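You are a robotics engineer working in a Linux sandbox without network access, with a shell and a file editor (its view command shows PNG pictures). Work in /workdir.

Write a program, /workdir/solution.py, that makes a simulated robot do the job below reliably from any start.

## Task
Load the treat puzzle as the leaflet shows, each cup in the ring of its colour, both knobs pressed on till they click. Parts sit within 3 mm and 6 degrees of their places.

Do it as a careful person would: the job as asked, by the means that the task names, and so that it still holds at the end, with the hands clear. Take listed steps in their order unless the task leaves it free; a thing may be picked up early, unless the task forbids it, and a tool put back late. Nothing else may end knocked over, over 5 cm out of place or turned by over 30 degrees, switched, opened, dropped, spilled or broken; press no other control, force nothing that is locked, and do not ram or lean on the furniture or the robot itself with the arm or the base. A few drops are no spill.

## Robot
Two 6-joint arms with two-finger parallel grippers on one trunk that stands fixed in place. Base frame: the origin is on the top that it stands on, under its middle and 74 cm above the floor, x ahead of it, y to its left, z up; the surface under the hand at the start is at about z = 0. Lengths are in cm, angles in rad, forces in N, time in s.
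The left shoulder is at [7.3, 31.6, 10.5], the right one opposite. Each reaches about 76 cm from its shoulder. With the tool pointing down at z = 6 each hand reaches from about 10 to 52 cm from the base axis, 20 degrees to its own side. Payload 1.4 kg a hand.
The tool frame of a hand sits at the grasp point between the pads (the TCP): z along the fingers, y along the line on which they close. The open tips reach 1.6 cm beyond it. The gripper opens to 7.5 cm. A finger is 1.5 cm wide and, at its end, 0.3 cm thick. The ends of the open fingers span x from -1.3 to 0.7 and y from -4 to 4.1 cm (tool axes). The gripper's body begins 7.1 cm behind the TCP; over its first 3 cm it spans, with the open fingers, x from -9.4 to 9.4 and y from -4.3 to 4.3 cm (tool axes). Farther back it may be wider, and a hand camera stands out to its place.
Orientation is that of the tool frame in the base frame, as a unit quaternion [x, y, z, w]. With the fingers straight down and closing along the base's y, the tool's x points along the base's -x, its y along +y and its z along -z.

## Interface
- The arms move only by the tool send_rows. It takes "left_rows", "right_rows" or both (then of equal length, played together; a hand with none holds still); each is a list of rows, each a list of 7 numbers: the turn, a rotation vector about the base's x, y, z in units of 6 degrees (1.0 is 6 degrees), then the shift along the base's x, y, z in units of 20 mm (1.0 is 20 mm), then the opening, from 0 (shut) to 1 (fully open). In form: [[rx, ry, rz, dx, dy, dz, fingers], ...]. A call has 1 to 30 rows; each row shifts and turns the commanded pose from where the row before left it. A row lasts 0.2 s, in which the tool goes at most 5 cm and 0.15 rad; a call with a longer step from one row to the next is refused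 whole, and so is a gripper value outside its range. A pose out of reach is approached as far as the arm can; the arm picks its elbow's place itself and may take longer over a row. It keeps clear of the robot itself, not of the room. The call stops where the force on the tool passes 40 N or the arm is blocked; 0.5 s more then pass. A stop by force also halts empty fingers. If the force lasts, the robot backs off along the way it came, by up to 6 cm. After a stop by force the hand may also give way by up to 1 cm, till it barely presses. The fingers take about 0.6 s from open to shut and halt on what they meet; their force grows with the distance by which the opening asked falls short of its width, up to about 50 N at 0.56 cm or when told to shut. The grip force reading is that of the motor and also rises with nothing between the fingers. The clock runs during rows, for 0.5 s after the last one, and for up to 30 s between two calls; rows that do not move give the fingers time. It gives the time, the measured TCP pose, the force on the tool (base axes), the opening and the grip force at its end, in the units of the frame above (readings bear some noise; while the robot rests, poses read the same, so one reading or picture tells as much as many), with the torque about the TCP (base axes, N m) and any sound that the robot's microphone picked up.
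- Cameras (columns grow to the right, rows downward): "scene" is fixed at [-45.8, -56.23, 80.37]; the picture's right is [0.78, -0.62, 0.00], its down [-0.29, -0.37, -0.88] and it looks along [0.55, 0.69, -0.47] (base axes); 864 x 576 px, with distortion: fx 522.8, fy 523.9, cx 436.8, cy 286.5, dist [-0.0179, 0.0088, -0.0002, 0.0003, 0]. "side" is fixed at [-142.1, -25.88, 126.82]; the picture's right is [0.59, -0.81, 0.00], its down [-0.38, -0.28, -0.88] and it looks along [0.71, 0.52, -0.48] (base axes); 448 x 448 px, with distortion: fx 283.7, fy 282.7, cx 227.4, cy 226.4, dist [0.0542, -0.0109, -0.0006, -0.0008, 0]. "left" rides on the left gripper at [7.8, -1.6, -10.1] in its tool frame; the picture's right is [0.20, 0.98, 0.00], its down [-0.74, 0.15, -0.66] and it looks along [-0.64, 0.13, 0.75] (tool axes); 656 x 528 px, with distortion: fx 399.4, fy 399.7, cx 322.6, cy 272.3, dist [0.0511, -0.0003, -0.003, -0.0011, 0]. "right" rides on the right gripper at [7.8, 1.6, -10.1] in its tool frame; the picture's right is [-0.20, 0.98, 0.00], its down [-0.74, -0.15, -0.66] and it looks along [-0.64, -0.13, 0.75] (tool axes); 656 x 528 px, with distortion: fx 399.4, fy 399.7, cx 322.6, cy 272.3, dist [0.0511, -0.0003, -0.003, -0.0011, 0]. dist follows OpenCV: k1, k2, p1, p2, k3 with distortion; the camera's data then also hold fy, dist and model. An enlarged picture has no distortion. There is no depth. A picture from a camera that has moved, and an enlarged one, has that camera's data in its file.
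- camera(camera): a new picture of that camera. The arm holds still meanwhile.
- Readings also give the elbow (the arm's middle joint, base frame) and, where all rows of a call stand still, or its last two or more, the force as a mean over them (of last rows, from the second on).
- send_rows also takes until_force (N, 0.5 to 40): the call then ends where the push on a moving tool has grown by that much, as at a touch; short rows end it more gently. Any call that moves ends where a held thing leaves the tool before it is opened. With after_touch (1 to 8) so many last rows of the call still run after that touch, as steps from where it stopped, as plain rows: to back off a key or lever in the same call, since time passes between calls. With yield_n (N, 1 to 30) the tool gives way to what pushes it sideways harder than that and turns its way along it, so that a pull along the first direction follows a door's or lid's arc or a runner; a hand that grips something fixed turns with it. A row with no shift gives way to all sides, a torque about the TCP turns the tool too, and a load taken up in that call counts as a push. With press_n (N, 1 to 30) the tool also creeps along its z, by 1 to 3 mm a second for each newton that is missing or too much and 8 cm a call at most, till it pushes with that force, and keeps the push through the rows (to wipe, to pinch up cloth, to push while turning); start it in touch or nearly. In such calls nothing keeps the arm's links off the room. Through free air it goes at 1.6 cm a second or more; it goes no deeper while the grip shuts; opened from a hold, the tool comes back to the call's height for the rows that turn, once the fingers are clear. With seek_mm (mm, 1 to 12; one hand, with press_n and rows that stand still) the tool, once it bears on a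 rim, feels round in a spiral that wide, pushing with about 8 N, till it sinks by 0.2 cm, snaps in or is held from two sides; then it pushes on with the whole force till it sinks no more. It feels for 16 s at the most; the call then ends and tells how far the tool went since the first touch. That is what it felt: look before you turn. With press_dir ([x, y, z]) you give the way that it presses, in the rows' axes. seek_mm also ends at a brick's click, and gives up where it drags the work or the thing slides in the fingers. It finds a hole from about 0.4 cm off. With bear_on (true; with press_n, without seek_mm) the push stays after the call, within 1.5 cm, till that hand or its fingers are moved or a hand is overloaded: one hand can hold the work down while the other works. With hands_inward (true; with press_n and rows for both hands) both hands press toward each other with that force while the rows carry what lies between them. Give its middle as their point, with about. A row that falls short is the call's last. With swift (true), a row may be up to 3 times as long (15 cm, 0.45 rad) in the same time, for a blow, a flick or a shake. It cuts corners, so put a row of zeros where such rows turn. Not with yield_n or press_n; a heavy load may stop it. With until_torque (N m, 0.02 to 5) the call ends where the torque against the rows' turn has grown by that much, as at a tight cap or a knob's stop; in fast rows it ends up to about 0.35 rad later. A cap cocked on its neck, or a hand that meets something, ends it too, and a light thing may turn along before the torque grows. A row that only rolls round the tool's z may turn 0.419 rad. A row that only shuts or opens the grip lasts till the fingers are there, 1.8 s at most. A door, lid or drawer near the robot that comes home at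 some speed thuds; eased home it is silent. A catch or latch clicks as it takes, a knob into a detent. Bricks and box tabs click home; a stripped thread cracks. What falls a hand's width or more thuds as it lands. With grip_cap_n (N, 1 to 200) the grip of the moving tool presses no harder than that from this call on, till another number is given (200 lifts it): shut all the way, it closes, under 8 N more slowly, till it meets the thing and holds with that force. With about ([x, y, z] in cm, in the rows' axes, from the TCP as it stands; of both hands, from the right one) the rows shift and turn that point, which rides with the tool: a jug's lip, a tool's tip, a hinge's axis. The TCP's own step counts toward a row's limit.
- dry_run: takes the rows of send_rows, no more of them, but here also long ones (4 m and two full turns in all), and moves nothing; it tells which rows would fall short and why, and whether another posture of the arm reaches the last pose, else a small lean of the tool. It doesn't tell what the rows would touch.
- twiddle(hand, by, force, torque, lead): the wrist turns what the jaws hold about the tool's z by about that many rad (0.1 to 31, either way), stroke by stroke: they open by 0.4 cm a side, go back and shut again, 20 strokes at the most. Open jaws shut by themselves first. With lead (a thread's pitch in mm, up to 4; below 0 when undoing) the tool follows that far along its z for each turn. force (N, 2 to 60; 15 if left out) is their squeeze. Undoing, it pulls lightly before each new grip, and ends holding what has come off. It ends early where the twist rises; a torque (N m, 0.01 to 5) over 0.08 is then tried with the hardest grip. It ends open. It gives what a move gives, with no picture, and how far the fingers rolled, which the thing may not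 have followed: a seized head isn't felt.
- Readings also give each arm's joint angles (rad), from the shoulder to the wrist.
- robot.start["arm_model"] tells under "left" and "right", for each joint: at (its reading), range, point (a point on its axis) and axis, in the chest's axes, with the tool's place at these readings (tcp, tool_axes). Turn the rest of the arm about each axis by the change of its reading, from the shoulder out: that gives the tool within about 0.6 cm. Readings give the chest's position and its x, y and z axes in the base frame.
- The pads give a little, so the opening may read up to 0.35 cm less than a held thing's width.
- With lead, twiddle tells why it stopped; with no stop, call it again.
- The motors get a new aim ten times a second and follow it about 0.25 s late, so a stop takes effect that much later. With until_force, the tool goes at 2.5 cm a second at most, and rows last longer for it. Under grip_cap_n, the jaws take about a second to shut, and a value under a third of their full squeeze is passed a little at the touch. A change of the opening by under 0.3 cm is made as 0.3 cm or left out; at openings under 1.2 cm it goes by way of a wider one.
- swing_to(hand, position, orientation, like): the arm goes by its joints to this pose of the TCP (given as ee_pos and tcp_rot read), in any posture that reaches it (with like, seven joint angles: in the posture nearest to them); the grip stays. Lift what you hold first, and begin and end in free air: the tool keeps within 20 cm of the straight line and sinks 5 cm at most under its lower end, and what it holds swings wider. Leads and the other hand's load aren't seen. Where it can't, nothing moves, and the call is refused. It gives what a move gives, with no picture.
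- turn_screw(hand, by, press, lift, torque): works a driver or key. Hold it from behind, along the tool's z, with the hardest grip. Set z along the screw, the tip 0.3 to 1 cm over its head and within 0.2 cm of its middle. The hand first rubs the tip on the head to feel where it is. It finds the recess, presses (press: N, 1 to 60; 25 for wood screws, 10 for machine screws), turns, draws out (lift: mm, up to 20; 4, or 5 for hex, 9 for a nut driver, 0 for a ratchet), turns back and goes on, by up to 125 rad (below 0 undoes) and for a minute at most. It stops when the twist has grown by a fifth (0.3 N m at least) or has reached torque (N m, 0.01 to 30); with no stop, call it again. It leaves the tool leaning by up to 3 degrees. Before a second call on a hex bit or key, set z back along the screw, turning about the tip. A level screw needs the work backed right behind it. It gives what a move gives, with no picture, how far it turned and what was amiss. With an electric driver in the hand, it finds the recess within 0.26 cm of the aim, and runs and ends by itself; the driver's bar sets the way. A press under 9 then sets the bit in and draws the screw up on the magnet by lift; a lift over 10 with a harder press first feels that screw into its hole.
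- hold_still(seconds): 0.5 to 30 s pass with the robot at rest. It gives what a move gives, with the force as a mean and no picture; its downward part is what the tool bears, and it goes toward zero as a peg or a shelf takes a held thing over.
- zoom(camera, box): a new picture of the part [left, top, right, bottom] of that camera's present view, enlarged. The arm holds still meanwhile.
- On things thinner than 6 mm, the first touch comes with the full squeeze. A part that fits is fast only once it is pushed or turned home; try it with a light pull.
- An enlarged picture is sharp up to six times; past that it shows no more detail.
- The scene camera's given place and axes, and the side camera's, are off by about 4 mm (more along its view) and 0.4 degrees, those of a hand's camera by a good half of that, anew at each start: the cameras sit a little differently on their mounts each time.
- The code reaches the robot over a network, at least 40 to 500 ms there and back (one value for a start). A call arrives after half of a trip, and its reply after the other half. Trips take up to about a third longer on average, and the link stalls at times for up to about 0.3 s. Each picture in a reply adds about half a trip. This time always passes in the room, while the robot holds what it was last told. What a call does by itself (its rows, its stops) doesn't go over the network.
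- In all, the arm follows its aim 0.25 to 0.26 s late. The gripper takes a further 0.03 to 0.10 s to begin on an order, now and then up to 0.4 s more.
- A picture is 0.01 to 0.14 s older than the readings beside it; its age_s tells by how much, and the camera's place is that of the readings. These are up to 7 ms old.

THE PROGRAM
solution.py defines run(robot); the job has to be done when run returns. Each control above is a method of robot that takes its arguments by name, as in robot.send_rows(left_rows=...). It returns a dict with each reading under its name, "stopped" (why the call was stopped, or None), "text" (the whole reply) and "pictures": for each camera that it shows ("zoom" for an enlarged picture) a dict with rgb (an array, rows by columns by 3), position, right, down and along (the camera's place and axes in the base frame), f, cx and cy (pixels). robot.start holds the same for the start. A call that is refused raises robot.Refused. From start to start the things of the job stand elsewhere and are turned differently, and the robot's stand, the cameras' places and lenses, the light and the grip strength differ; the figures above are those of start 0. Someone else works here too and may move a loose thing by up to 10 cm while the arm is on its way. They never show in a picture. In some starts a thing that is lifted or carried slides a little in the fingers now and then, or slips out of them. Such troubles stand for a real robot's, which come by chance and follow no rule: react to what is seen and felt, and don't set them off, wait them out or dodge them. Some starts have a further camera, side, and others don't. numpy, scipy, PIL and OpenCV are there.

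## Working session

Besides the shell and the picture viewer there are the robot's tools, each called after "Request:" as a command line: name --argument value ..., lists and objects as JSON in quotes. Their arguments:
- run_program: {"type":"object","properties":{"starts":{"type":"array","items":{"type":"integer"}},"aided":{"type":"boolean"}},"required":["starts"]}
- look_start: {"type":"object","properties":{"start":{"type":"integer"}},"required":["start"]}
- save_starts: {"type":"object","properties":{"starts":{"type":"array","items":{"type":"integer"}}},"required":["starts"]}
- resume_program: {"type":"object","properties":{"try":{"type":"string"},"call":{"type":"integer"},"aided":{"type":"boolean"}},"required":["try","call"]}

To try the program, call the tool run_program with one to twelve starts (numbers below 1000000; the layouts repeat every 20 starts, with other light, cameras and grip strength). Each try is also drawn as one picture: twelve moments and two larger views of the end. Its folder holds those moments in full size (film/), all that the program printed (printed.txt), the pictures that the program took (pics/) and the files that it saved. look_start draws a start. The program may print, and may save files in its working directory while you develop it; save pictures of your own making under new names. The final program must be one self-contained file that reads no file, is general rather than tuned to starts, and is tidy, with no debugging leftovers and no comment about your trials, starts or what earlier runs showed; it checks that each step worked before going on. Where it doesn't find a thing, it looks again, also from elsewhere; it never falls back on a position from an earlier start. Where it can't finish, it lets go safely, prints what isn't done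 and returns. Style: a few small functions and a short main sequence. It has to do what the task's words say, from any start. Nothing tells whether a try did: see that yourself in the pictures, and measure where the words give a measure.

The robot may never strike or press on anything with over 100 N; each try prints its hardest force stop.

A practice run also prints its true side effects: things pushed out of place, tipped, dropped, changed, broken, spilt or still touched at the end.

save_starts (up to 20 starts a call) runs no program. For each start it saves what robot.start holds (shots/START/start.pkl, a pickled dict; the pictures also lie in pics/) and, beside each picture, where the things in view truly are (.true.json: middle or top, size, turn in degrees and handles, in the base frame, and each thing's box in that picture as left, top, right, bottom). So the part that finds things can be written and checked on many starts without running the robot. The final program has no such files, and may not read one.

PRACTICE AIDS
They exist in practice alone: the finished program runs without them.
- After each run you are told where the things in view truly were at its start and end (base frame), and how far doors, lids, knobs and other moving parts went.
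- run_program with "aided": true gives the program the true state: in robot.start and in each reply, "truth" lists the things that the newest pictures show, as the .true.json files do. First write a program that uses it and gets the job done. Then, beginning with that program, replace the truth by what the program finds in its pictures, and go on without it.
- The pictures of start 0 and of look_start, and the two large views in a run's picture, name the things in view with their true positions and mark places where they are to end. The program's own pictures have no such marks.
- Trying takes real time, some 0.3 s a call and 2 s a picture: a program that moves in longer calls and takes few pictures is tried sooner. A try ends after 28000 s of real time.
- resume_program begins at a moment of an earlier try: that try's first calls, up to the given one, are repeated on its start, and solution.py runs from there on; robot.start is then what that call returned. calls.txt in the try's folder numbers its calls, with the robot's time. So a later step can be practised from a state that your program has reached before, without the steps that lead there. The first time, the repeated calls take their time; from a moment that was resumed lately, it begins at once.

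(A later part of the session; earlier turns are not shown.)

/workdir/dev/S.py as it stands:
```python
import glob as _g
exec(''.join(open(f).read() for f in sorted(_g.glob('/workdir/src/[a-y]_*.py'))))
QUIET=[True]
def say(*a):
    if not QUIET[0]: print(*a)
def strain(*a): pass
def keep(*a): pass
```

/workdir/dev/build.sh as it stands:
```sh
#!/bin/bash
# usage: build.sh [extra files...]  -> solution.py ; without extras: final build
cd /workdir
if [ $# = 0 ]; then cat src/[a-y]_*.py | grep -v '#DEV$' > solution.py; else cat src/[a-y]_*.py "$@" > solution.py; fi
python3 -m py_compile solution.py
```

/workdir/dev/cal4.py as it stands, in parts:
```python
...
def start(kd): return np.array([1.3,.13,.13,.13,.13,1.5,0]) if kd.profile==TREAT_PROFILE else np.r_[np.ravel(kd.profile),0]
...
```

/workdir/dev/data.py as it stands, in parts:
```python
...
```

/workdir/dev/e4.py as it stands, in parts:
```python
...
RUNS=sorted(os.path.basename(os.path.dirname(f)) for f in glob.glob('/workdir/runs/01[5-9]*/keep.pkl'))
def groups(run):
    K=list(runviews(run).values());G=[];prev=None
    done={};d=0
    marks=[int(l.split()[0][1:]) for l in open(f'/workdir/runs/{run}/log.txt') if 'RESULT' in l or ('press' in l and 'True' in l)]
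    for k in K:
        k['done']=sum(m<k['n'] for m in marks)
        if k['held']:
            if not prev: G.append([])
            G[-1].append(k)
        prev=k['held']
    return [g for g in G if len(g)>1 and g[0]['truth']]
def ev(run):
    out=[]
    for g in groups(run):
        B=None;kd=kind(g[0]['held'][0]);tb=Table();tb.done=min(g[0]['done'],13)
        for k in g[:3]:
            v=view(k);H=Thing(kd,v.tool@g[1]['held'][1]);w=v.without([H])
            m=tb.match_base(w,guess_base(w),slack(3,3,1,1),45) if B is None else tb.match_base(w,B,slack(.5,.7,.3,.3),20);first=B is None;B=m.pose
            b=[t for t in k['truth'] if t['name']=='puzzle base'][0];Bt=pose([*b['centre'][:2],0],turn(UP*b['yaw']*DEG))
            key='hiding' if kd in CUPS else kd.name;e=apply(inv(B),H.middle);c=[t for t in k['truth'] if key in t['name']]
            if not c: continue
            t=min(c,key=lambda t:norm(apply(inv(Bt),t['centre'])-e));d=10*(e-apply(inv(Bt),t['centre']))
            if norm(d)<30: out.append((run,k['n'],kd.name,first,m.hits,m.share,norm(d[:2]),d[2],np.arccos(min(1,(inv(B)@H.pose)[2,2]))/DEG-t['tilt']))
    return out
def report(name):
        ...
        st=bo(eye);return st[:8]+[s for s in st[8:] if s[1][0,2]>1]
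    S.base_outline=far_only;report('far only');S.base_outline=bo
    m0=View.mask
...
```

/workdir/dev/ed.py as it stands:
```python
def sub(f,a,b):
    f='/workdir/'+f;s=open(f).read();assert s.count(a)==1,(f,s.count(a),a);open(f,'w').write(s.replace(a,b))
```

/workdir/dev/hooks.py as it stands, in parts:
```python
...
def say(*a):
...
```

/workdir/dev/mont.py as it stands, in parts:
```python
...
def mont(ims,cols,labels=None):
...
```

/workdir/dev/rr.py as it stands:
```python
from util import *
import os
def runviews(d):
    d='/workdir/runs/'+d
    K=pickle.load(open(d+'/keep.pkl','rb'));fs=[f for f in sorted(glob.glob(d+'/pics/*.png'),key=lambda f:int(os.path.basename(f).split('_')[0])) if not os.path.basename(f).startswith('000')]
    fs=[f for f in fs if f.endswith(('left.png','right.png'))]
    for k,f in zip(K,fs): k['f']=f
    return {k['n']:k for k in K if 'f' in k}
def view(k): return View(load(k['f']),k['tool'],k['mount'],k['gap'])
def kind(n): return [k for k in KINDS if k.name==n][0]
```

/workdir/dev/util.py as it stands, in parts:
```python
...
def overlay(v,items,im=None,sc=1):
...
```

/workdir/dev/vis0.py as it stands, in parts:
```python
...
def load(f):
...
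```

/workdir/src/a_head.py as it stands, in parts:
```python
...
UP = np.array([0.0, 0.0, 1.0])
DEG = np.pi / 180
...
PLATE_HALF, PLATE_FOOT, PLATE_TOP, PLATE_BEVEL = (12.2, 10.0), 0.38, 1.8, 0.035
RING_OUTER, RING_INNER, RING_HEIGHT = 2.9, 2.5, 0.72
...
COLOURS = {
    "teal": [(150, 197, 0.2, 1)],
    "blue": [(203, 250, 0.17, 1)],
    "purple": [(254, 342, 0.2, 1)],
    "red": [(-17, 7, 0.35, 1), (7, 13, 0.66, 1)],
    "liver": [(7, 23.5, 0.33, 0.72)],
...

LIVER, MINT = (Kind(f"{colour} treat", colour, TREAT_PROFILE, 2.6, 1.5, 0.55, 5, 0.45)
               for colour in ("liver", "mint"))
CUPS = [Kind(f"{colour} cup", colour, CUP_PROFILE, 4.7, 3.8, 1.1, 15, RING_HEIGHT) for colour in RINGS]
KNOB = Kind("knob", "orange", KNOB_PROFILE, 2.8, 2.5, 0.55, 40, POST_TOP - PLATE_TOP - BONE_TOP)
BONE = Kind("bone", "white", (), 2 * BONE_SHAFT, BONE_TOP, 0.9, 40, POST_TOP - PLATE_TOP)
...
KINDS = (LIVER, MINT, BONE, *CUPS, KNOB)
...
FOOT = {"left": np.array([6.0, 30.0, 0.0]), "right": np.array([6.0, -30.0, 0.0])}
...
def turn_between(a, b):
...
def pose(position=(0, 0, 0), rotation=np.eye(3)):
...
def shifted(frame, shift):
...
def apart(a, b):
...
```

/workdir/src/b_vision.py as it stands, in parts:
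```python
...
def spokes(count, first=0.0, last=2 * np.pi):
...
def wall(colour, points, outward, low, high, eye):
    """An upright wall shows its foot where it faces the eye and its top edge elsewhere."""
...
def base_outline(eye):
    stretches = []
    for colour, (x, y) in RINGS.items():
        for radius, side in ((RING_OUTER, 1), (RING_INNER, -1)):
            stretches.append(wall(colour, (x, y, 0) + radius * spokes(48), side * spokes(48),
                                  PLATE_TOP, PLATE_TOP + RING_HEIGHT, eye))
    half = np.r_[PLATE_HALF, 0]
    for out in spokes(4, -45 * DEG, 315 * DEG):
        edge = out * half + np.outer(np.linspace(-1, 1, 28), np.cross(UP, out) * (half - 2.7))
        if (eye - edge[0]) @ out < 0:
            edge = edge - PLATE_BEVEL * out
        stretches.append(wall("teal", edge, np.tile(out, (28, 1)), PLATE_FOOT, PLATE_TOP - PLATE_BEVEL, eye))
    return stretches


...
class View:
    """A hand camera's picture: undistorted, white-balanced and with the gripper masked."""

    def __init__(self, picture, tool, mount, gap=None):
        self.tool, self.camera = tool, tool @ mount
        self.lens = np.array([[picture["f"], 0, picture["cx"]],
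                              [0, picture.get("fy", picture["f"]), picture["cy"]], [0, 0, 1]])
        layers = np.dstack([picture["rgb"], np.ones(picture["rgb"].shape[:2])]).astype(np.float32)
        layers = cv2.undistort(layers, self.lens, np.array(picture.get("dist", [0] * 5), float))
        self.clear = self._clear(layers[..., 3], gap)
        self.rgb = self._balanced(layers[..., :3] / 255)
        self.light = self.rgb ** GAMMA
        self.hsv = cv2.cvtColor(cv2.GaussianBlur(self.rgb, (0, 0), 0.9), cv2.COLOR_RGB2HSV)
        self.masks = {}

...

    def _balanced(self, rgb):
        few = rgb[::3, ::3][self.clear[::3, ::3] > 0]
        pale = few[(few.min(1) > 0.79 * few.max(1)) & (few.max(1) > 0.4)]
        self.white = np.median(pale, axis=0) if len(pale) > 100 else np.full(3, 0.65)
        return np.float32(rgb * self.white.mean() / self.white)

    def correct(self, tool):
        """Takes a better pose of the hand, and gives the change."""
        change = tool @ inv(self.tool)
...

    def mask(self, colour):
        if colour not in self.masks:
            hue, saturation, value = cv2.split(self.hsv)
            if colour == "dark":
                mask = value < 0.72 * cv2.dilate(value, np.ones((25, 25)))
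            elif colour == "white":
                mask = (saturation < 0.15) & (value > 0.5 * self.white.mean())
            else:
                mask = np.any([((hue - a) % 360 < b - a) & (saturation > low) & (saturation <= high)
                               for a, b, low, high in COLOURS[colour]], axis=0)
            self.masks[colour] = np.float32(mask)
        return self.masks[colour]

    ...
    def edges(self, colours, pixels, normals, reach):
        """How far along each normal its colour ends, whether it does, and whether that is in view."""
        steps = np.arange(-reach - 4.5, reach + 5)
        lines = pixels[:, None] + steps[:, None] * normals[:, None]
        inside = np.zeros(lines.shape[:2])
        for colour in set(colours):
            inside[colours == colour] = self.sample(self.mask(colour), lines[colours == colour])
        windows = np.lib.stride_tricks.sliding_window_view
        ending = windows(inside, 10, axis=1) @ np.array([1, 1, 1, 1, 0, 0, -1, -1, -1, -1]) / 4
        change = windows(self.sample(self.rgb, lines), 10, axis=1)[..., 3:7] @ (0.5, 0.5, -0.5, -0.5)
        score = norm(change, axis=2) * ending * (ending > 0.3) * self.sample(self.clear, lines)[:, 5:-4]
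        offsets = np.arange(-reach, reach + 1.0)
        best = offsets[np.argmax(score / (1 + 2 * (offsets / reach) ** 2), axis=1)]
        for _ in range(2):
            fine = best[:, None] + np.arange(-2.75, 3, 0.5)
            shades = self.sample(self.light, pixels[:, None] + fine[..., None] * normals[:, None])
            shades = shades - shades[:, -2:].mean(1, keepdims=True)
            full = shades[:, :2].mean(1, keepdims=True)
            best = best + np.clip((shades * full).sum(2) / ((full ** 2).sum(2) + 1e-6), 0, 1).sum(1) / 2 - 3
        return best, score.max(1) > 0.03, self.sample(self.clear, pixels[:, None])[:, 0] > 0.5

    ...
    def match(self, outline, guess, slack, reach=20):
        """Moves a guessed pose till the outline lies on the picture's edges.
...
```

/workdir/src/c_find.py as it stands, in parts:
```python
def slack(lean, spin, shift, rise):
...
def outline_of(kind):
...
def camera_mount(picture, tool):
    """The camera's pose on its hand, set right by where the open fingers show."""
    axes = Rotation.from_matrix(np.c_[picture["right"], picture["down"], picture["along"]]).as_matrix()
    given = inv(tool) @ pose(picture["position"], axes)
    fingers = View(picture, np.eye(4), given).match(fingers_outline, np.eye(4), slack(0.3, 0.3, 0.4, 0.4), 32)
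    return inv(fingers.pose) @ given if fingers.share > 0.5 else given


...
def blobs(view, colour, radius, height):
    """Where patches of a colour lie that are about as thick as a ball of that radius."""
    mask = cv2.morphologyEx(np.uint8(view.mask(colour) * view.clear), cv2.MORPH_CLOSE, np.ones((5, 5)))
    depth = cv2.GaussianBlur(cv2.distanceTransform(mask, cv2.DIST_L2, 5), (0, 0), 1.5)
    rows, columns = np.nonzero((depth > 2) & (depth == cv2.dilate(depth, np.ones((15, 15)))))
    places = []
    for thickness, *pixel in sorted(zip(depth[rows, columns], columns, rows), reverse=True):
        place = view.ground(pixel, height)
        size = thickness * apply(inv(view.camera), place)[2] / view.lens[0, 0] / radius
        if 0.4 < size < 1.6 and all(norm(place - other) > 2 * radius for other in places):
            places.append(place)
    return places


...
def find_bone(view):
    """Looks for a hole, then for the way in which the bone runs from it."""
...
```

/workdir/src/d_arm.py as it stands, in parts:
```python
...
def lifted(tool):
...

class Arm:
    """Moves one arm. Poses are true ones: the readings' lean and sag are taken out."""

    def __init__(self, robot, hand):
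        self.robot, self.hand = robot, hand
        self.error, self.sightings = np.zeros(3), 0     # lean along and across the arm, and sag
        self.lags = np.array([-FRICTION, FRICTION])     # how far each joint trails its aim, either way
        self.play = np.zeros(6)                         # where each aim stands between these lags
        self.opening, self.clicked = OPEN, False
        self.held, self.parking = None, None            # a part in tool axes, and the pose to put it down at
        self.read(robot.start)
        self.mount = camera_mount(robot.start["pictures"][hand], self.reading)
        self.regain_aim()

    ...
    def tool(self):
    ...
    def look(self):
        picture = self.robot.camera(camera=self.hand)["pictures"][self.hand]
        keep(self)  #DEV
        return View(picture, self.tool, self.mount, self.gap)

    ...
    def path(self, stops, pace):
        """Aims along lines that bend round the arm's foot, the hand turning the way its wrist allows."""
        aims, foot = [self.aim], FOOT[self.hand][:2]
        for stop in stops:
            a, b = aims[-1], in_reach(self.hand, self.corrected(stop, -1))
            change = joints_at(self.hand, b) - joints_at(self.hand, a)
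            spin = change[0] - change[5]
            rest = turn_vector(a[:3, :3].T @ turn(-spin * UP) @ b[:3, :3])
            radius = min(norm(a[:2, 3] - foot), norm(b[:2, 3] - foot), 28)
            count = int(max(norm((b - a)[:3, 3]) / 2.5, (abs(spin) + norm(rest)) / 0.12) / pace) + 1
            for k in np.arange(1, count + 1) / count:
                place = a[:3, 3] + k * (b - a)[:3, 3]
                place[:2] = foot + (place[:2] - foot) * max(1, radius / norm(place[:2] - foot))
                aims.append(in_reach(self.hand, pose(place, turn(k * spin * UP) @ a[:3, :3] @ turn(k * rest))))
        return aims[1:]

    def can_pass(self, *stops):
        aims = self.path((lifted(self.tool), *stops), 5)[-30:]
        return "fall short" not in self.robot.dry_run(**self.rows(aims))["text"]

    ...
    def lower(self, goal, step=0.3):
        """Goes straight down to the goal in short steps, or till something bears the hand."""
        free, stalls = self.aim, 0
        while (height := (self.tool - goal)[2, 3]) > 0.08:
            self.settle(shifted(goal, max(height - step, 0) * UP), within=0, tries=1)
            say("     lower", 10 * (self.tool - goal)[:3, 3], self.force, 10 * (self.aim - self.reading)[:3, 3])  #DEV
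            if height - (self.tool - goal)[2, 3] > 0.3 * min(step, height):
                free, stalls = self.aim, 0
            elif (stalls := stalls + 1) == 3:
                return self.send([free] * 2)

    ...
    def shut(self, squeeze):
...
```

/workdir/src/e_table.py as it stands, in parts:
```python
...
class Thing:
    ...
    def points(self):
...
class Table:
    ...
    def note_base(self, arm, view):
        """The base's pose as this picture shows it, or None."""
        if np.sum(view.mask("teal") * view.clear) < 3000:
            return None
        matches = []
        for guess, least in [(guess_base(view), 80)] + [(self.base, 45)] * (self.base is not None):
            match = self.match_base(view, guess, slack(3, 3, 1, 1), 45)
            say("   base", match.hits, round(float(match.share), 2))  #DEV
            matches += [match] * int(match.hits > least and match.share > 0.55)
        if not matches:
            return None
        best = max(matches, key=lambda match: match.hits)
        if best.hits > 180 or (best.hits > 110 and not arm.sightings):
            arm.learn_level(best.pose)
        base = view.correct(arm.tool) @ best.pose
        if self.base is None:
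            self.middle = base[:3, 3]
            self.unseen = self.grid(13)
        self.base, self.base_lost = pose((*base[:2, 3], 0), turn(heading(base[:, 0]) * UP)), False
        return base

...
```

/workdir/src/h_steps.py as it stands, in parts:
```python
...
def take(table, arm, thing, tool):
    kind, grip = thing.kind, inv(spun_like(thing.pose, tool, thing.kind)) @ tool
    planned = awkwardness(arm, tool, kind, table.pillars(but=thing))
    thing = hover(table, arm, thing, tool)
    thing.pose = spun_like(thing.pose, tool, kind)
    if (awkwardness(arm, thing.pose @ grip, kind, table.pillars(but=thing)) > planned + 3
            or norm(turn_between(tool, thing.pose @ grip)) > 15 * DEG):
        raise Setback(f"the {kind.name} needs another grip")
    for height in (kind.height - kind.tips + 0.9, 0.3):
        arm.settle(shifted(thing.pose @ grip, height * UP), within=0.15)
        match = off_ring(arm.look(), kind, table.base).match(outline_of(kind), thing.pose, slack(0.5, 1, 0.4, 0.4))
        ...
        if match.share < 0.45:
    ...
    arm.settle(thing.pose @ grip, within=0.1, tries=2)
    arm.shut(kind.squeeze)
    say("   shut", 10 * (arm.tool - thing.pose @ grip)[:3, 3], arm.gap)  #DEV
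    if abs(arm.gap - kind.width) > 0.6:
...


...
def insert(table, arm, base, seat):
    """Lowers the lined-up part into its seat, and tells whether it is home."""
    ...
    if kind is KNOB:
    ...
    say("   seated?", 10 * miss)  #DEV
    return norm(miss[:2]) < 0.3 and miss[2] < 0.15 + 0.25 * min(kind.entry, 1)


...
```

View /tmp/a.png

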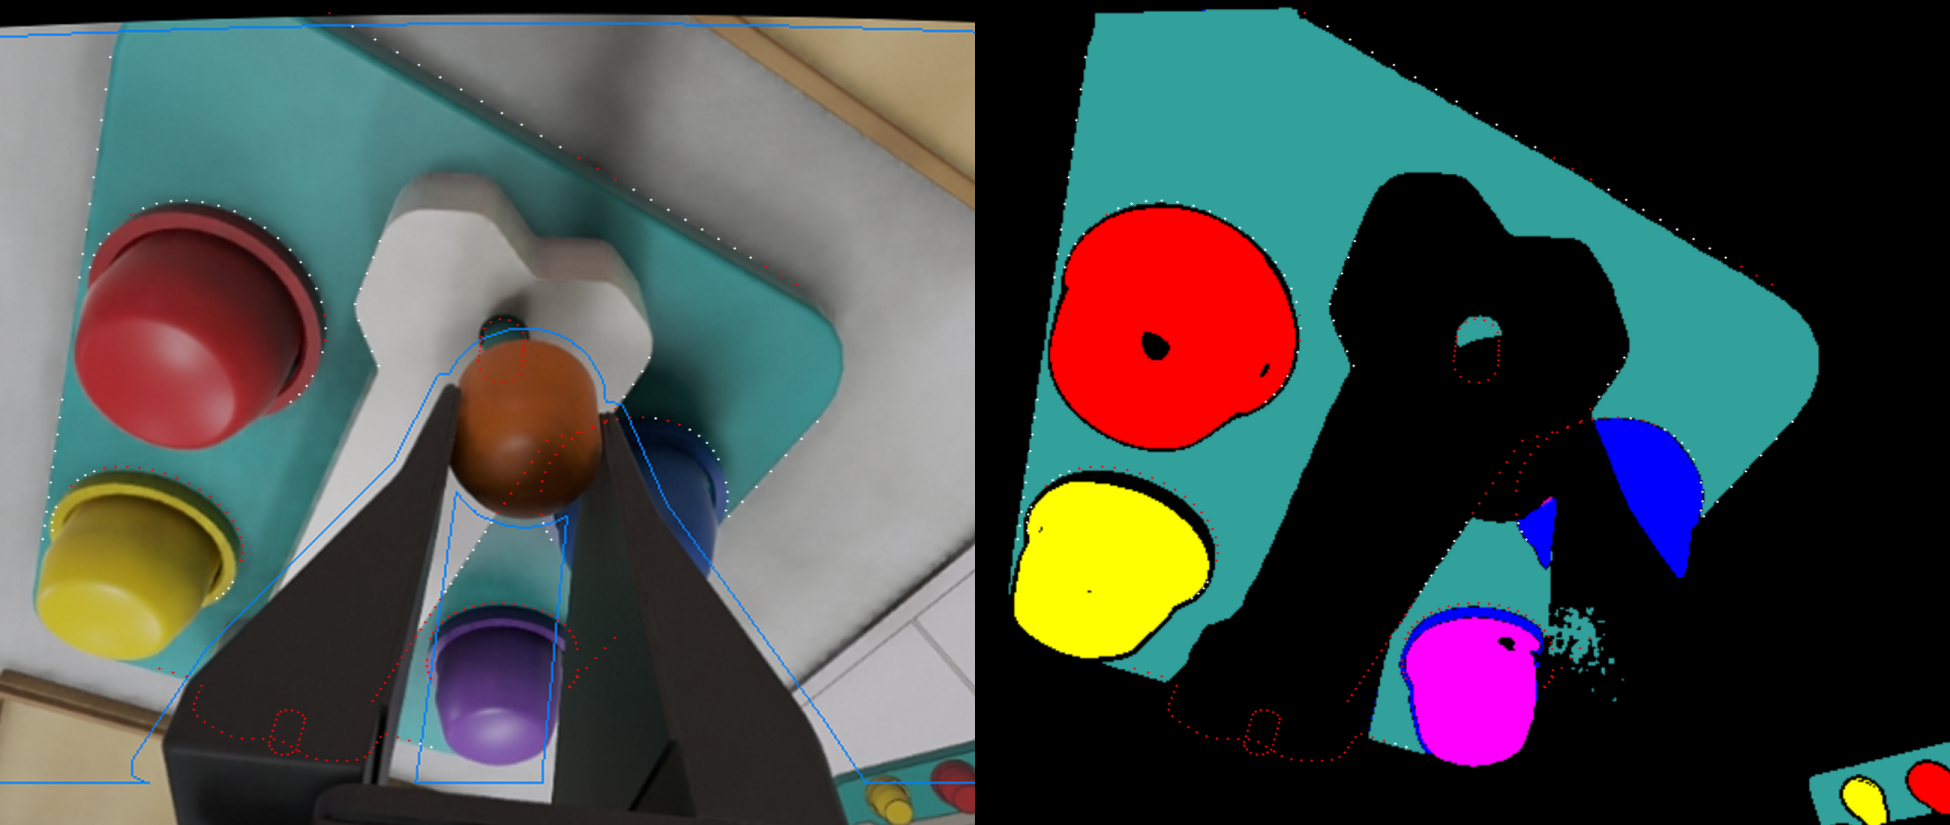

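```bash
cd /workdir && python3 - <<'E'
import sys; sys.path.insert(0,'dev')
from ed import sub
sub('src/b_vision.py','''            stretches.append(wall(colour, (x, y, 0) + radius * spokes(48), side * spokes(48),
                                  PLATE_TOP, PLATE_TOP + RING_HEIGHT, eye))
''','''            _, points, tangents = wall(colour, (x, y, 0) + radius * spokes(48), side * spokes(48),
                                       PLATE_TOP, PLATE_TOP + RING_HEIGHT, eye)
            foot = points[:, 2] == PLATE_TOP        # in shade, so told by where the plate's colour ends
            stretches += [("teal", points[foot], -tangents[foot]), (colour, points[~foot], tangents[~foot])]
''')
sub('src/e_table.py','slack(3, 3, 1, 1), 45)','slack(1 if arm.sightings else 3, 3, 1, 1), 45)')
E
cd dev; sed -i 's/guess_base(w),slack(3,3,1,1)/guess_base(w),slack(LEAN[0],3,1,1)/; s/^def groups/LEAN=[3]\ndef groups/' e4.py; cat > e5.py <<'E'
from e4 import *
def bad(R):
  for r in R:
    if r[6]>2 or 2.5<abs(r[8])<90: print(r[:5],np.array(r[5:]))
report('teal foot');LEAN[0]=1;bad(report('lean 1'))
bo=S.base_outline
def far_only(eye):
    st=bo(eye);return st[:16]+[s for s in st[16:] if s[1][0,2]>1]
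S.base_outline=far_only
R=report('far only')
E
python3 e5.py
```

```text
== teal foot
treat  87 hits 152.0 235.0 share 0.71 0.85 xy [0.61 1.19 2.29] z [0.76 1.37 3.01] tilt [  0.5    1.31 179.71]
bone   12 hits 97.0 171.0 share 0.8 0.85 xy [0.44 2.1  2.25] z [0.2  0.79 1.34] tilt [0.43 0.9  0.95]
cup    48 hits 31.0 180.0 share 0.2 0.83 xy [ 1.12  1.73 24.38] z [ 0.47  1.01 11.95] tilt [0.48 1.77 3.26]
knob   21 hits 66.0 131.0 share 0.75 0.86 xy [0.92 1.49 1.71] z [0.75 1.84 2.7 ] tilt [0.34 0.65 1.08]
== lean 1
treat  87 hits 153.0 235.0 share 0.71 0.85 xy [0.6  1.18 2.29] z [0.76 1.37 3.01] tilt [  0.5    1.31 179.71]
bone   12 hits 97.0 171.0 share 0.8 0.85 xy [0.45 2.1  2.25] z [0.15 0.79 1.34] tilt [0.43 0.89 0.95]
cup    48 hits 34.0 180.0 share 0.19 0.83 xy [ 1.11  1.73 24.28] z [ 0.47  1.01 13.44] tilt [0.46 1.44 3.27]
knob   21 hits 66.0 131.0 share 0.75 0.86 xy [0.87 1.49 1.71] z [0.75 1.39 2.57] tilt [0.34 0.66 1.08]
('015_start13', 170, 'mint treat', True, 354) [ 0.92  2.29  1.21 -0.2 ]
('015_start17', 238, 'mint treat', True, 276) [ 0.91  0.85 -0.41  4.2 ]
('015_start17', 241, 'mint treat', False, 230) [ 0.87  0.8  -0.36 -3.23]
('015_start17', 245, 'mint treat', False, 228) [ 0.87  0.03 -0.21 -3.92]
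('015_start17', 338, 'bone', True, 219) [ 0.84  2.1  -0.6   0.95]
('015_start17', 340, 'bone', False, 212) [ 0.83  2.08 -0.82 -0.9 ]
('015_start17', 346, 'bone', False, 208) [ 0.82  2.25 -1.34 -0.87]
('015_start17', 513, 'purple cup', True, 34) [ 0.19 24.28 13.44  1.16]
('015_start17', 516, 'purple cup', False, 40) [ 0.26 23.97 11.43  0.22]
('015_start17', 519, 'purple cup', False, 34) [ 0.24 22.05  9.25 -0.36]
('015_start3', 472, 'blue cup', True, 215) [0.9  2.23 0.14 1.38]
('015_start3', 531, 'purple cup', True, 169) [ 0.86  2.37 -0.26 -0.17]
('015_start7', 497, 'purple cup', True, 180) [0.82 0.76 0.41 3.27]
('015_start7', 505, 'purple cup', False, 119) [ 0.84  0.55  0.14 -2.71]
== far only
treat  87 hits 153.0 226.0 share 0.71 0.85 xy [0.61 1.17 2.34] z [0.72 1.3  3.01] tilt [  0.5    1.29 179.73]
bone   12 hits 97.0 171.0 share 0.8 0.85 xy [0.45 2.1  2.25] z [0.15 0.79 1.34] tilt [0.43 0.89 0.95]
cup    48 hits 35.0 166.0 share 0.22 0.83 xy [ 1.15  1.84 22.3 ] z [ 0.54  1.03 12.08] tilt [0.48 1.44 3.28]
knob   21 hits 51.0 112.0 share 0.73 0.86 xy [0.84 1.46 1.71] z [0.59 1.38 1.99] tilt [0.38 0.83 1.02]
```

```bash
cd /workdir/dev; python3 - <<'E'
from util import *
import os
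for d in sorted(glob.glob('/workdir/runs/0*')):
  for h in('left','right'):
    fs=sorted(glob.glob(d+f'/pics/*_{h}.png'))
    if len(fs)<8: continue
    W=[]
    for f in fs[::max(1,len(fs)//25)]:
        a=cv2.imread(f)[:250:3,::3,::-1].reshape(-1,3)/255;p=a[(a.min(1)>.79*a.max(1))&(a.max(1)>.4)]
        if len(p)>100: w=np.median(p,0);W.append([w[0]/w[1],w[2]/w[1]])
    print(os.path.basename(d),h[0],np.percentile(W,[0,25,50,75,100],axis=0).T.round(2).tolist())
E
grep -h " shut " ../runs/015*/log.txt | sed 's/.*\[//; s/\].*//' | awk '{printf "%s ",$3}'
```

```text
003_start1 l [[0.96, 0.96, 0.96, 0.96, 0.97], [0.94, 0.94, 0.94, 0.95, 0.98]]
004_start0 l [[0.97, 0.98, 0.98, 0.98, 0.99], [0.91, 0.93, 0.94, 0.94, 0.96]]
004_start0 r [[0.95, 0.95, 0.96, 0.96, 0.97], [0.95, 0.96, 0.97, 0.98, 0.98]]
004_start13 l [[1.01, 1.02, 1.02, 1.03, 1.04], [0.94, 0.95, 0.96, 0.96, 0.97]]
004_start13 r [[1.0, 1.01, 1.01, 1.01, 1.02], [0.94, 0.95, 0.95, 0.95, 0.96]]
004_start16 l [[0.98, 0.99, 0.99, 0.99, 1.0], [0.93, 0.93, 0.94, 0.95, 0.96]]
004_start16 r [[0.94, 0.95, 0.95, 0.95, 0.96], [0.95, 0.96, 0.97, 0.97, 0.97]]
004_start2 l [[1.02, 1.02, 1.02, 1.02, 1.04], [0.93, 0.95, 0.96, 0.96, 0.96]]
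004_start2 r [[1.05, 1.06, 1.06, 1.06, 1.07], [0.92, 0.93, 0.93, 0.93, 0.94]]
007_start1 l [[0.96, 0.96, 0.96, 0.96, 0.96], [0.95, 0.97, 0.98, 0.98, 0.98]]
007_start1 r [[0.98, 0.99, 0.99, 0.99, 1.0], [0.96, 0.96, 0.97, 0.97, 0.97]]
007_start13 l [[1.01, 1.01, 1.01, 1.02, 1.03], [0.94, 0.96, 0.96, 0.97, 0.97]]
007_start13 r [[1.0, 1.01, 1.01, 1.01, 1.02], [0.94, 0.96, 0.96, 0.96, 0.96]]
007_start8 l [[1.02, 1.02, 1.03, 1.03, 1.04], [0.87, 0.9, 0.9, 0.91, 0.91]]
007_start8 r [[0.99, 1.0, 1.0, 1.01, 1.01], [0.92, 0.93, 0.94, 0.94, 0.94]]
009_start8 l [[1.02, 1.02, 1.02, 1.03, 1.03], [0.89, 0.91, 0.91, 0.91, 0.91]]
013_start8 l [[1.02, 1.02, 1.03, 1.03, 1.05], [0.87, 0.88, 0.91, 0.91, 0.91]]
013_start8 r [[1.01, 1.01, 1.01, 1.01, 1.02], [0.93, 0.94, 0.94, 0.94, 0.95]]
013_start9 l [[0.99, 0.99, 0.99, 1.01, 1.02], [0.97, 0.98, 1.0, 1.01, 1.01]]
013_start9 r [[0.97, 0.97, 0.98, 0.99, 1.01], [0.93, 0.96, 0.97, 0.97, 0.98]]
015_start13 l [[1.01, 1.02, 1.02, 1.02, 1.03], [0.94, 0.95, 0.96, 0.96, 0.97]]
015_start13 r [[1.0, 1.01, 1.01, 1.02, 1.03], [0.92, 0.94, 0.95, 0.95, 0.96]]
015_start17 l [[0.92, 1.02, 1.03, 1.03, 1.05], [0.91, 0.92, 0.94, 0.94, 0.95]]
015_start17 r [[0.98, 0.99, 0.99, 0.99, 1.0], [0.94, 0.95, 0.95, 0.96, 0.97]]
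015_start3 l [[0.96, 0.97, 0.98, 0.98, 0.99], [0.95, 0.96, 0.96, 0.97, 0.97]]
015_start3 r [[0.98, 0.99, 0.99, 0.99, 1.0], [0.94, 0.96, 0.97, 0.97, 0.98]]
015_start7 l [[0.97, 0.97, 0.98, 0.98, 0.99], [0.95, 0.97, 0.98, 0.99, 0.99]]
015_start7 r [[0.97, 0.98, 0.98, 0.99, 0.99], [0.95, 0.96, 0.96, 0.96, 0.97]]
0. 1.7 -1.9 -1.4 0.1 -1.4 0. -1.1 -0.5 -0.8 -3.4 -0.5 -1. -3. -0.7 -0.2 -2.8 -1.4 -0.1 -0.7 -1.5 -2.4 -1. -0.5 -3.9 -1.6 1.4 -0.5 -0.7 -1.5 -1.6 -1.2 -0.7 1.3 0.7 -2.4 -0.3 0.5 -2.7 -2.6 -4.5 1.8 -1.3 -1.3 -0.1 -0.4 -2.2 -2.6 -0.6 -3.6 -1.5 -1.7 -1.9 0.2 -3.6 0.1 -0.7 -0.9 -0.8 -0.7 
```

```bash
cd /workdir && python3 - <<'E'
import sys; sys.path.insert(0,'dev')
from ed import sub
sub('src/b_vision.py','def __init__(self, picture, tool, mount, gap=None):','def __init__(self, picture, tool, mount, casts, gap=None):')
sub('src/b_vision.py','self._balanced(layers[..., :3] / 255)','self._balanced(layers[..., :3] / 255, casts)')
sub('src/b_vision.py','''    def _balanced(self, rgb):
''','''    def _balanced(self, rgb, casts):
        """Adds this picture's colour cast to those of the camera's others, and takes out their median."""
''')
sub('src/b_vision.py','''        self.white = np.median(pale, axis=0) if len(pale) > 100 else np.full(3, 0.65)
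        return np.float32(rgb * self.white.mean() / self.white)
''','''        white = np.median(pale, axis=0) if len(pale) > 100 else np.full(3, 0.65)
        self.brightness = white.mean()
        casts.append(white / self.brightness)
        return np.float32(rgb / np.median(casts, axis=0))
''')
sub('src/b_vision.py','0.5 * self.white.mean()','0.5 * self.brightness')
sub('src/b_vision.py','''    def mask(self, colour):
''','''    def mask(self, colour):
        """How surely each pixel has that colour, from 0 to 1."""
''')
sub('src/b_vision.py','''                mask = np.any([((hue - a) % 360 < b - a) & (saturation > low) & (saturation <= high)
                               for a, b, low, high in COLOURS[colour]], axis=0)
''','''                mask = np.max([((hue - a) % 360 < b - a) * (saturation <= high) * (0.5 + 5 * (saturation - low))
                               for a, b, low, high in COLOURS[colour]], axis=0).clip(0, 1)
''')
sub('src/c_find.py','np.uint8(view.mask(colour) * view.clear)','np.uint8(view.mask(colour) * view.clear > 0.5)')
sub('src/c_find.py','View(picture, np.eye(4), given)','View(picture, np.eye(4), given, [])')
sub('src/d_arm.py','View(picture, self.tool, self.mount, self.gap)','View(picture, self.tool, self.mount, self.casts, self.gap)')
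sub('src/d_arm.py','''        self.mount = camera_mount(robot.start["pictures"][hand], self.reading)''','''        self.mount, self.casts = camera_mount(robot.start["pictures"][hand], self.reading), []''')
sub('src/d_arm.py','''        """Goes straight down to the goal in short steps, or till something bears the hand."""
        free, stalls = self.aim, 0
        while (height := (self.tool - goal)[2, 3]) > 0.08:
''','''        """Goes down to the goal in short steps, or till something bears the hand. Rims and posts may guide it."""
        free, stalls, top = self.aim, 0, self.tool[2, 3]
        while (height := (self.tool - goal)[2, 3]) > 0.08:
            if top - self.tool[2, 3] > 0.7:
                goal = shifted(self.tool, -height * UP)
''')
sub('src/a_head.py','2.6, 1.5, 0.55, 5, 0.45)','2.6, 1.5, 0.65, 5, 0.45)')
sub('src/a_head.py','2.8, 2.5, 0.55, 40,','2.8, 2.5, 0.65, 40,')
sub('src/h_steps.py','miss[2] < 0.15 + 0.25 * min(kind.entry, 1)','miss[2] < min(0.8 * kind.entry, 0.4)')
sub('src/h_steps.py','''            or norm(turn_between(tool, thing.pose @ grip)) > 15 * DEG):''','''            or norm(turn_between(tool, thing.pose @ grip)) > 15 * DEG or not arm.can_pass(thing.pose @ grip)):''')
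sub('src/h_steps.py','''    arm.shut(kind.squeeze)
''','''    say("   open", 10 * (arm.tool - thing.pose @ grip)[:3, 3], arm.gap)  #DEV
    arm.shut(kind.squeeze)
''')
sub('dev/rr.py',"""def view(k): return View(load(k['f']),k['tool'],k['mount'],k['gap'])""","""@cache
def casts(d,h):
    W=[];fs=sorted(glob.glob(d+f'/*_{h}.png'))
    for f in fs[::max(1,len(fs)//9)]:
        a=cv2.imread(f)[:250:3,::3,::-1].reshape(-1,3)/255;p=a[(a.min(1)>.79*a.max(1))&(a.max(1)>.4)]
        if len(p)>100: w=np.median(p,0);W.append(w/w.mean())
    return W
def view(k): return View(load(k['f']),k['tool'],k['mount'],list(casts(os.path.dirname(k['f']),k['hand'])),k['gap'])""")
E
cd dev; cat > e7.py <<'E'
# held-part match shares, and false/true detections
from e4 import *
def ev(run):
    out=[]
    for k in runviews(run).values():
        if k['held']:
            v=view(k);kd=kind(k['held'][0]);m=v.match(outline_of(kd),v.tool@k['held'][1],slack(.3,.5,.05,.05),5);out.append((kd.name,round(m.share,2),m.hits,run,k['n'],bool(prev)))
        prev=k['held']
    return out
with mp.Pool(2) as p: R=sum(p.map(ev,RUNS),[])
for kd in KINDS: print(kd.name,[(float(r[1]),*r[2:5]) for r in sorted(r for r in R if r[0]==kd.name and not r[5])[:4]])
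E
python3 e7.py; python3 mock.py 5
```

```text
liver treat [(0.76, 28, '015_start3', 108), (0.8, 28, '015_start17', 36), (0.83, 29, '015_start17', 104), (0.94, 32, '015_start13', 28)]
mint treat [(0.43, 16, '015_start17', 238), (0.88, 29, '015_start17', 268), (0.89, 33, '015_start13', 170), (0.91, 29, '015_start13', 136)]
bone [(0.38, 41, '015_start7', 347), (0.66, 45, '015_start13', 287), (0.67, 63, '015_start3', 335), (0.77, 27, '015_start17', 338)]
red cup [(0.71, 35, '015_start3', 384), (0.76, 35, '015_start17', 402), (0.88, 42, '015_start7', 387), (0.89, 41, '015_start13', 327)]
yellow cup [(0.66, 29, '015_start3', 439), (0.8, 35, '015_start7', 437), (0.91, 43, '015_start13', 384), (0.93, 40, '015_start17', 441)]
blue cup [(0.71, 32, '015_start3', 472), (0.84, 38, '015_start13', 418), (0.85, 40, '015_start17', 480), (0.9, 43, '015_start7', 468)]
purple cup [(0.53, 25, '015_start7', 497), (0.66, 31, '015_start3', 531), (0.88, 45, '015_start13', 453), (0.98, 50, '015_start17', 513)]
knob [(0.65, 24, '015_start7', 532), (0.68, 23, '015_start17', 546), (0.71, 24, '015_start7', 560), (0.79, 26, '015_start13', 495)]
Trying again: out of reach
Trying again: out of reach
Trying again: out of reach
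Trying again: out of reach
Trying again: out of reach
The puzzle is loaded.
5 missing [] calls 814 pics 124 bumps [('reach', 373, array([ 7., -6., 11.])), ('reach', 385, array([ 6., -8., 11.])), ('reach', 422, array([ 9., -4., 11.])), ('reach', 424, array([ 7., -6., 11.]))] 31s
```

```bash
cd /workdir/dev; awk '{n=substr($1,2)+0; if(n>=340&&n<=640)print}' /tmp/mock5.log | grep -vE "lower|truth|sight|miss|base" | cut -c1-150 | head -50; python3 - <<'E'
from rr import *
ims=[]
for r,n in(('015_start7',335),('015_start7',347),('015_start7',374),('015_start13',287),('015_start3',335),('015_start17',338)):
    k=runviews(r)[n];v=view(k)
    ims.append(overlay(v,[(bone_outline,v.tool@k['held'][1])] if k['held'] else [(bone_outline,m.pose) for m in find_bone(v)]))
cv2.imwrite('/tmp/a.png',mont(ims,3))
E
```

```text
#342    pick [-0.   0.4 -0.4] 72 1.0
#344    pick [ 0.3 -0.  -0.3] 72 1.0
#345    open [ 0.4 -0.2 -0.1] 6.1
#346    shut [ 0.4 -0.2  0. ] 4.6000000000000005
#350    held [-0.   0.1 -0. ] [-0.  0. -0.] 45 45 0.9 
#350    seen right knob[17.5 34.2  1. ]
#362    seated? [ 0.9 -0.3  0.8]
#366 RESULT blue cup [1.3 1.7 0.1] 31 1.0
#372 PLAN purple cup True left 0.1 tilt -8 [ 5.8 -8.3  2.8] -120 [31.7 20.9  4.6] -91
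#374 SETBACK out of reach
#378    seen left purp[ 5.5 -8.2  0.1]
#384 PLAN purple cup True left 0.1 tilt -8 [ 5.7 -8.2  2.9] -150 [31.7 20.9  4.6] -91
#386 SETBACK out of reach
#390    seen left purp[ 5.6 -8.3  0.1]
#410 PLAN purple cup True left 0.1 tilt 0 [ 5.6 -8.2  2.8] -165 [31.7 20.7  4.5] -61
#412    seen left purp[ 5.6 -8.3  0.1]
#415    pick [-0.  -0.  -0.5] 72 1.0
#417    pick [ 0.   0.  -0.4] 72 1.0
#418    open [ 0.1  0.5 -0.7] 6.1
#419    shut [ 0.1  0.5 -0.7] 4.6000000000000005
#423 SETBACK out of reach
#460    seen left purp[ 5.8 -7.8  0.1]
#497 PLAN purple cup True left 0.7 tilt -16 [ 6.1 -7.7  2.9] -165 [31.6 21.   4.6] -76
#499    seen left purp[ 5.8 -7.8  0.1]
#502    pick [-0.   0.  -0.5] 72 1.0
#505    pick [-0.1 -0.1 -0.4] 72 1.0
#506    open [ 0.4  0.1 -0.6] 6.1
#507    shut [ 0.4  0.1 -0.5] 4.6000000000000005
#511 SETBACK out of reach
#547    seen left purp[ 6.1 -7.4  0.1]
#585 PLAN purple cup True left 0.7 tilt -16 [ 6.4 -7.3  2.9] -165 [31.5 21.   4.6] -46
#587    seen left purp[ 6.1 -7.3  0.1]
#590    pick [ 0.1 -0.  -0.3] 72 1.0
#593    pick [-0.2 -0.2 -0.3] 72 1.0
#594    open [-0.2  0.5 -0.8] 6.1
#595    shut [-0.2  0.5 -0.7] 4.6000000000000005
#599 SETBACK out of reach
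#636    seen left purp[ 6.4 -6.7  0.1]
```

View /tmp/a.png

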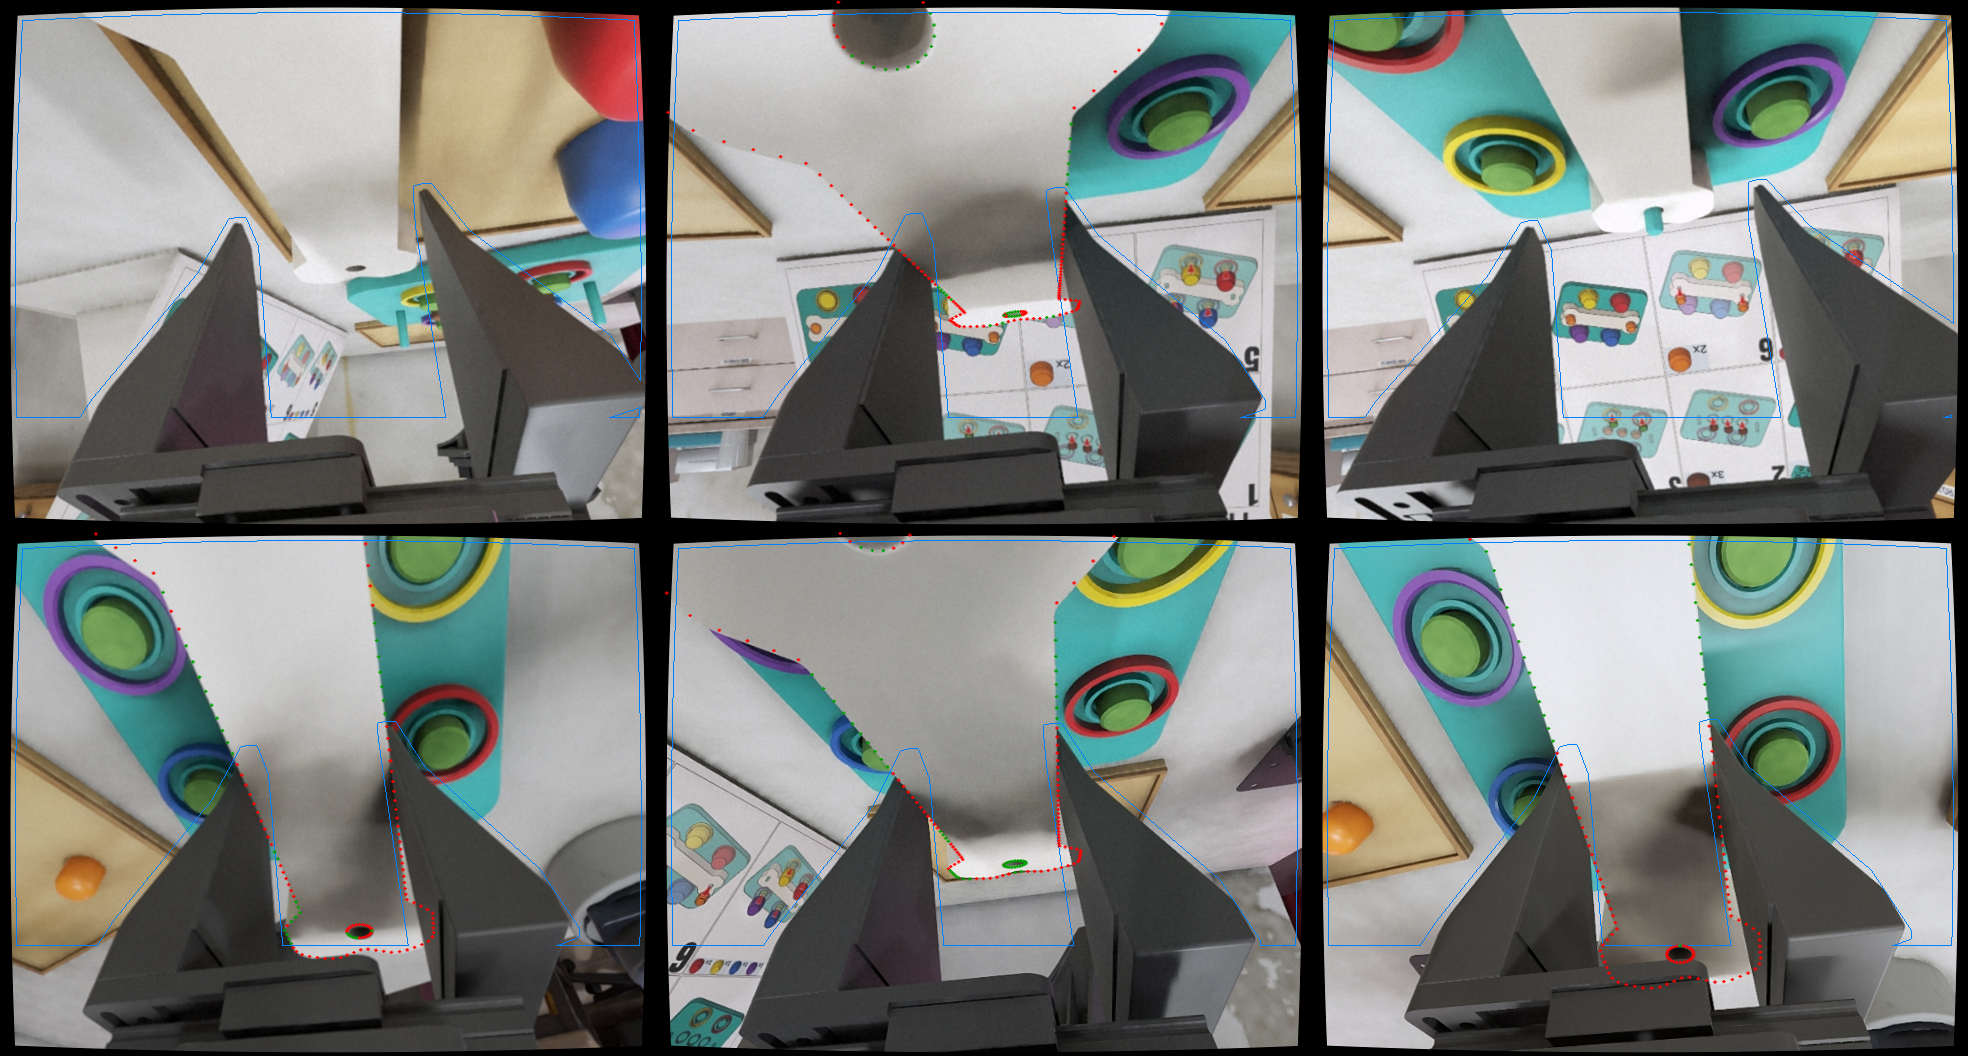

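```bash
cd /workdir/dev; cat > e8.py <<'E'
from e4 import *
def ev(run):
    out=[]
    for k in runviews(run).values():
        v=view(k);b=[t for t in k['truth'] or [] if 'bone' in t['name']]
        if k['held'] and k['held'][0]=='bone':
            m=v.match(bone_outline,v.tool@k['held'][1],slack(.3,.5,.05,.05),5);out.append(('held',m.share,m.hits,0,run,k['n']))
        elif k['n']<420:
          for m in find_bone(v):
            d=apart(m.pose[:3,3],np.array(b[0]['centre'])) if b else 99
            out.append(('ok' if d<2.5 else 'bad',m.share,m.hits,d,run,k['n']))
    return out
with mp.Pool(2) as p: R=sum(p.map(ev,RUNS),[])
for key in('held','ok','bad'):
    A=np.array([r[1:4] for r in R if r[0]==key])
    if len(A): print(key,len(A),np.percentile(A,[0,10,50,100],axis=0).T.round(2).tolist())
print([r for r in R if r[0]=='bad'][:8])
E
python3 e8.py; cd ..; python3 - <<'E'
import sys; sys.path.insert(0,'dev')
from ed import sub
sub('src/b_vision.py','''        ending = windows(inside, 10, axis=1) @ np.array([1, 1, 1, 1, 0, 0, -1, -1, -1, -1]) / 4
''','''        shares = windows(inside, 4, axis=1).mean(2)
        ending = shares[:, :-6] - shares[:, 6:] * np.where(colours == "white", 0.6, 1)[:, None]     # white on white
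''')
sub('src/d_arm.py','''        aims = self.path((lifted(self.tool), *stops), 5)[-30:]
''','''        aims = self.path((lifted(self.tool), *stops), 1)
        aims = [aims[round(k)] for k in np.linspace(0, len(aims) - 1, min(len(aims), 30))]
''')
E
cd dev; python3 e8.py; python3 mock.py 5
```

```text
held 16 [[0.38, 0.44, 0.7, 0.83], [25.0, 25.5, 46.0, 77.0], [0.0, 0.0, 0.0, 0.0]]
ok 10 [[0.61, 0.65, 0.73, 0.9], [72.0, 73.8, 86.5, 129.0], [0.26, 0.27, 0.41, 1.32]]
bad 1 [[0.74, 0.74, 0.74, 0.74], [60.0, 60.0, 60.0, 60.0], [2.95, 2.95, 2.95, 2.95]]
[('bad', np.float64(0.7407407407407407), 60, np.float64(2.9460542095803226), '015_start3', 6)]
held 16 [[0.54, 0.64, 0.74, 0.9], [25.0, 26.5, 54.5, 85.0], [0.0, 0.0, 0.0, 0.0]]
ok 9 [[0.73, 0.78, 0.95, 1.0], [79.0, 88.6, 127.0, 144.0], [0.21, 0.28, 0.39, 1.32]]
[]
Trying again: row too long [ 0.  -0.   0.8 -0.9  2.4 -0.1  0.8]
Trying again: row too long [ 0.  -0.   0.8 -0.9  2.4 -0.1  0.8]
Trying again: row too long [ 0.  -0.   0.8 -0.9  2.4 -0.1  0.8]
Trying again: row too long [ 0.  -0.   0.8 -0.9  2.4 -0.1  0.8]
Trying again: row too long [ 0.  -0.   0.8 -0.9  2.4 -0.1  0.8]
Trying again: row too long [ 0.  -0.   0.8 -0.9  2.4 -0.1  0.8]
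Trying again: row too long [ 0.  -0.   0.8 -0.9  2.4 -0.1  0.8]
Trying again: row too long [ 0.  -0.   0.8 -0.9  2.4 -0.1  0.8]
Trying again: row too long [ 0.  -0.   0.8 -0.9  2.4 -0.1  0.8]
Trying again: row too long [ 0.  -0.   0.8 -0.9  2.4 -0.1  0.8]
Trying again: row too long [ 0.  -0.   0.8 -0.9  2.4 -0.1  0.8]
Trying again: row too long [ 0.  -0.   0.8 -0.9  2.4 -0.1  0.8]
Stopped: the purple cup could not be fitted. Not fitted: purple cup, knob, knob
5 missing ['purple cup', 'knob', 'knob'] calls 1459 pics 101 bumps [] 85s
```

```bash
cd /workdir; python3 - <<'E'
import sys; sys.path.insert(0,'dev')
from ed import sub
sub('src/d_arm.py','''        """Aims along lines that bend round the arm's foot, the hand turning the way its wrist allows."""
        aims, foot = [self.aim], FOOT[self.hand][:2]
''','''        """Aims that lead from stop to stop, the hand turning the way its wrist allows."""
        aims = [self.aim]
''')
sub('src/d_arm.py','''            radius = min(norm(a[:2, 3] - foot), norm(b[:2, 3] - foot), 28)
            count = int(max(norm((b - a)[:3, 3]) / 2.5, (abs(spin) + norm(rest)) / 0.12) / pace) + 1
            for k in np.arange(1, count + 1) / count:
                place = a[:3, 3] + k * (b - a)[:3, 3]
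                place[:2] = foot + (place[:2] - foot) * max(1, radius / norm(place[:2] - foot))
''','''            line, lengths = line_round(FOOT[self.hand], a[:3, 3], b[:3, 3])
            count = int(max(lengths[-1] / 2.5, (abs(spin) + norm(rest)) / 0.12) / pace) + 1
            for k in np.arange(1, count + 1) / count:
                place = [np.interp(k * lengths[-1], lengths, coordinate) for coordinate in line.T]
''')
sub('src/d_arm.py','''class Arm:
''','''def line_round(foot, a, b):
    """A line from a to b that bends round an arm's foot, and its length up to each point."""
    line, radius = np.linspace(a, b, 100), min(apart(a, foot), apart(b, foot), 28)
    outward = (line - foot) * (1, 1, 0)
    line += outward * np.maximum(radius / norm(outward, axis=1, keepdims=True) - 1, 0)
    return line, np.r_[0, np.cumsum(norm(np.diff(line, axis=0), axis=1))]


class Arm:
''')
E
dev/build.sh dev/hooks.py; cd dev; (python3 mock.py 9 > /tmp/m1.txt 2>&1 &); python3 mock.py 5; sleep 8; cat /tmp/m1.txt
```

```text
Trying again: the purple cup needs another grip
Trying again: out of reach
The puzzle is loaded.
5 missing [] calls 646 pics 114 bumps [('reach', 522, array([ 6., -8.,  6.])), ('seek', 595, np.float64(0.31)), ('seek', 632, np.float64(0.29))] 36s
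Trying again: out of reach
Trying again: out of reach
Trying again: out of reach
Trying again: out of reach
The puzzle is loaded.
9 missing [] calls 1020 pics 132 bumps [('reach', 320, array([ 8., -4., 11.])), ('reach', 322, array([ 6., -8., 11.])), ('reach', 419, array([ 7., -6., 11.])), ('reach', 534, array([ 8., -5., 11.]))] 43s
```

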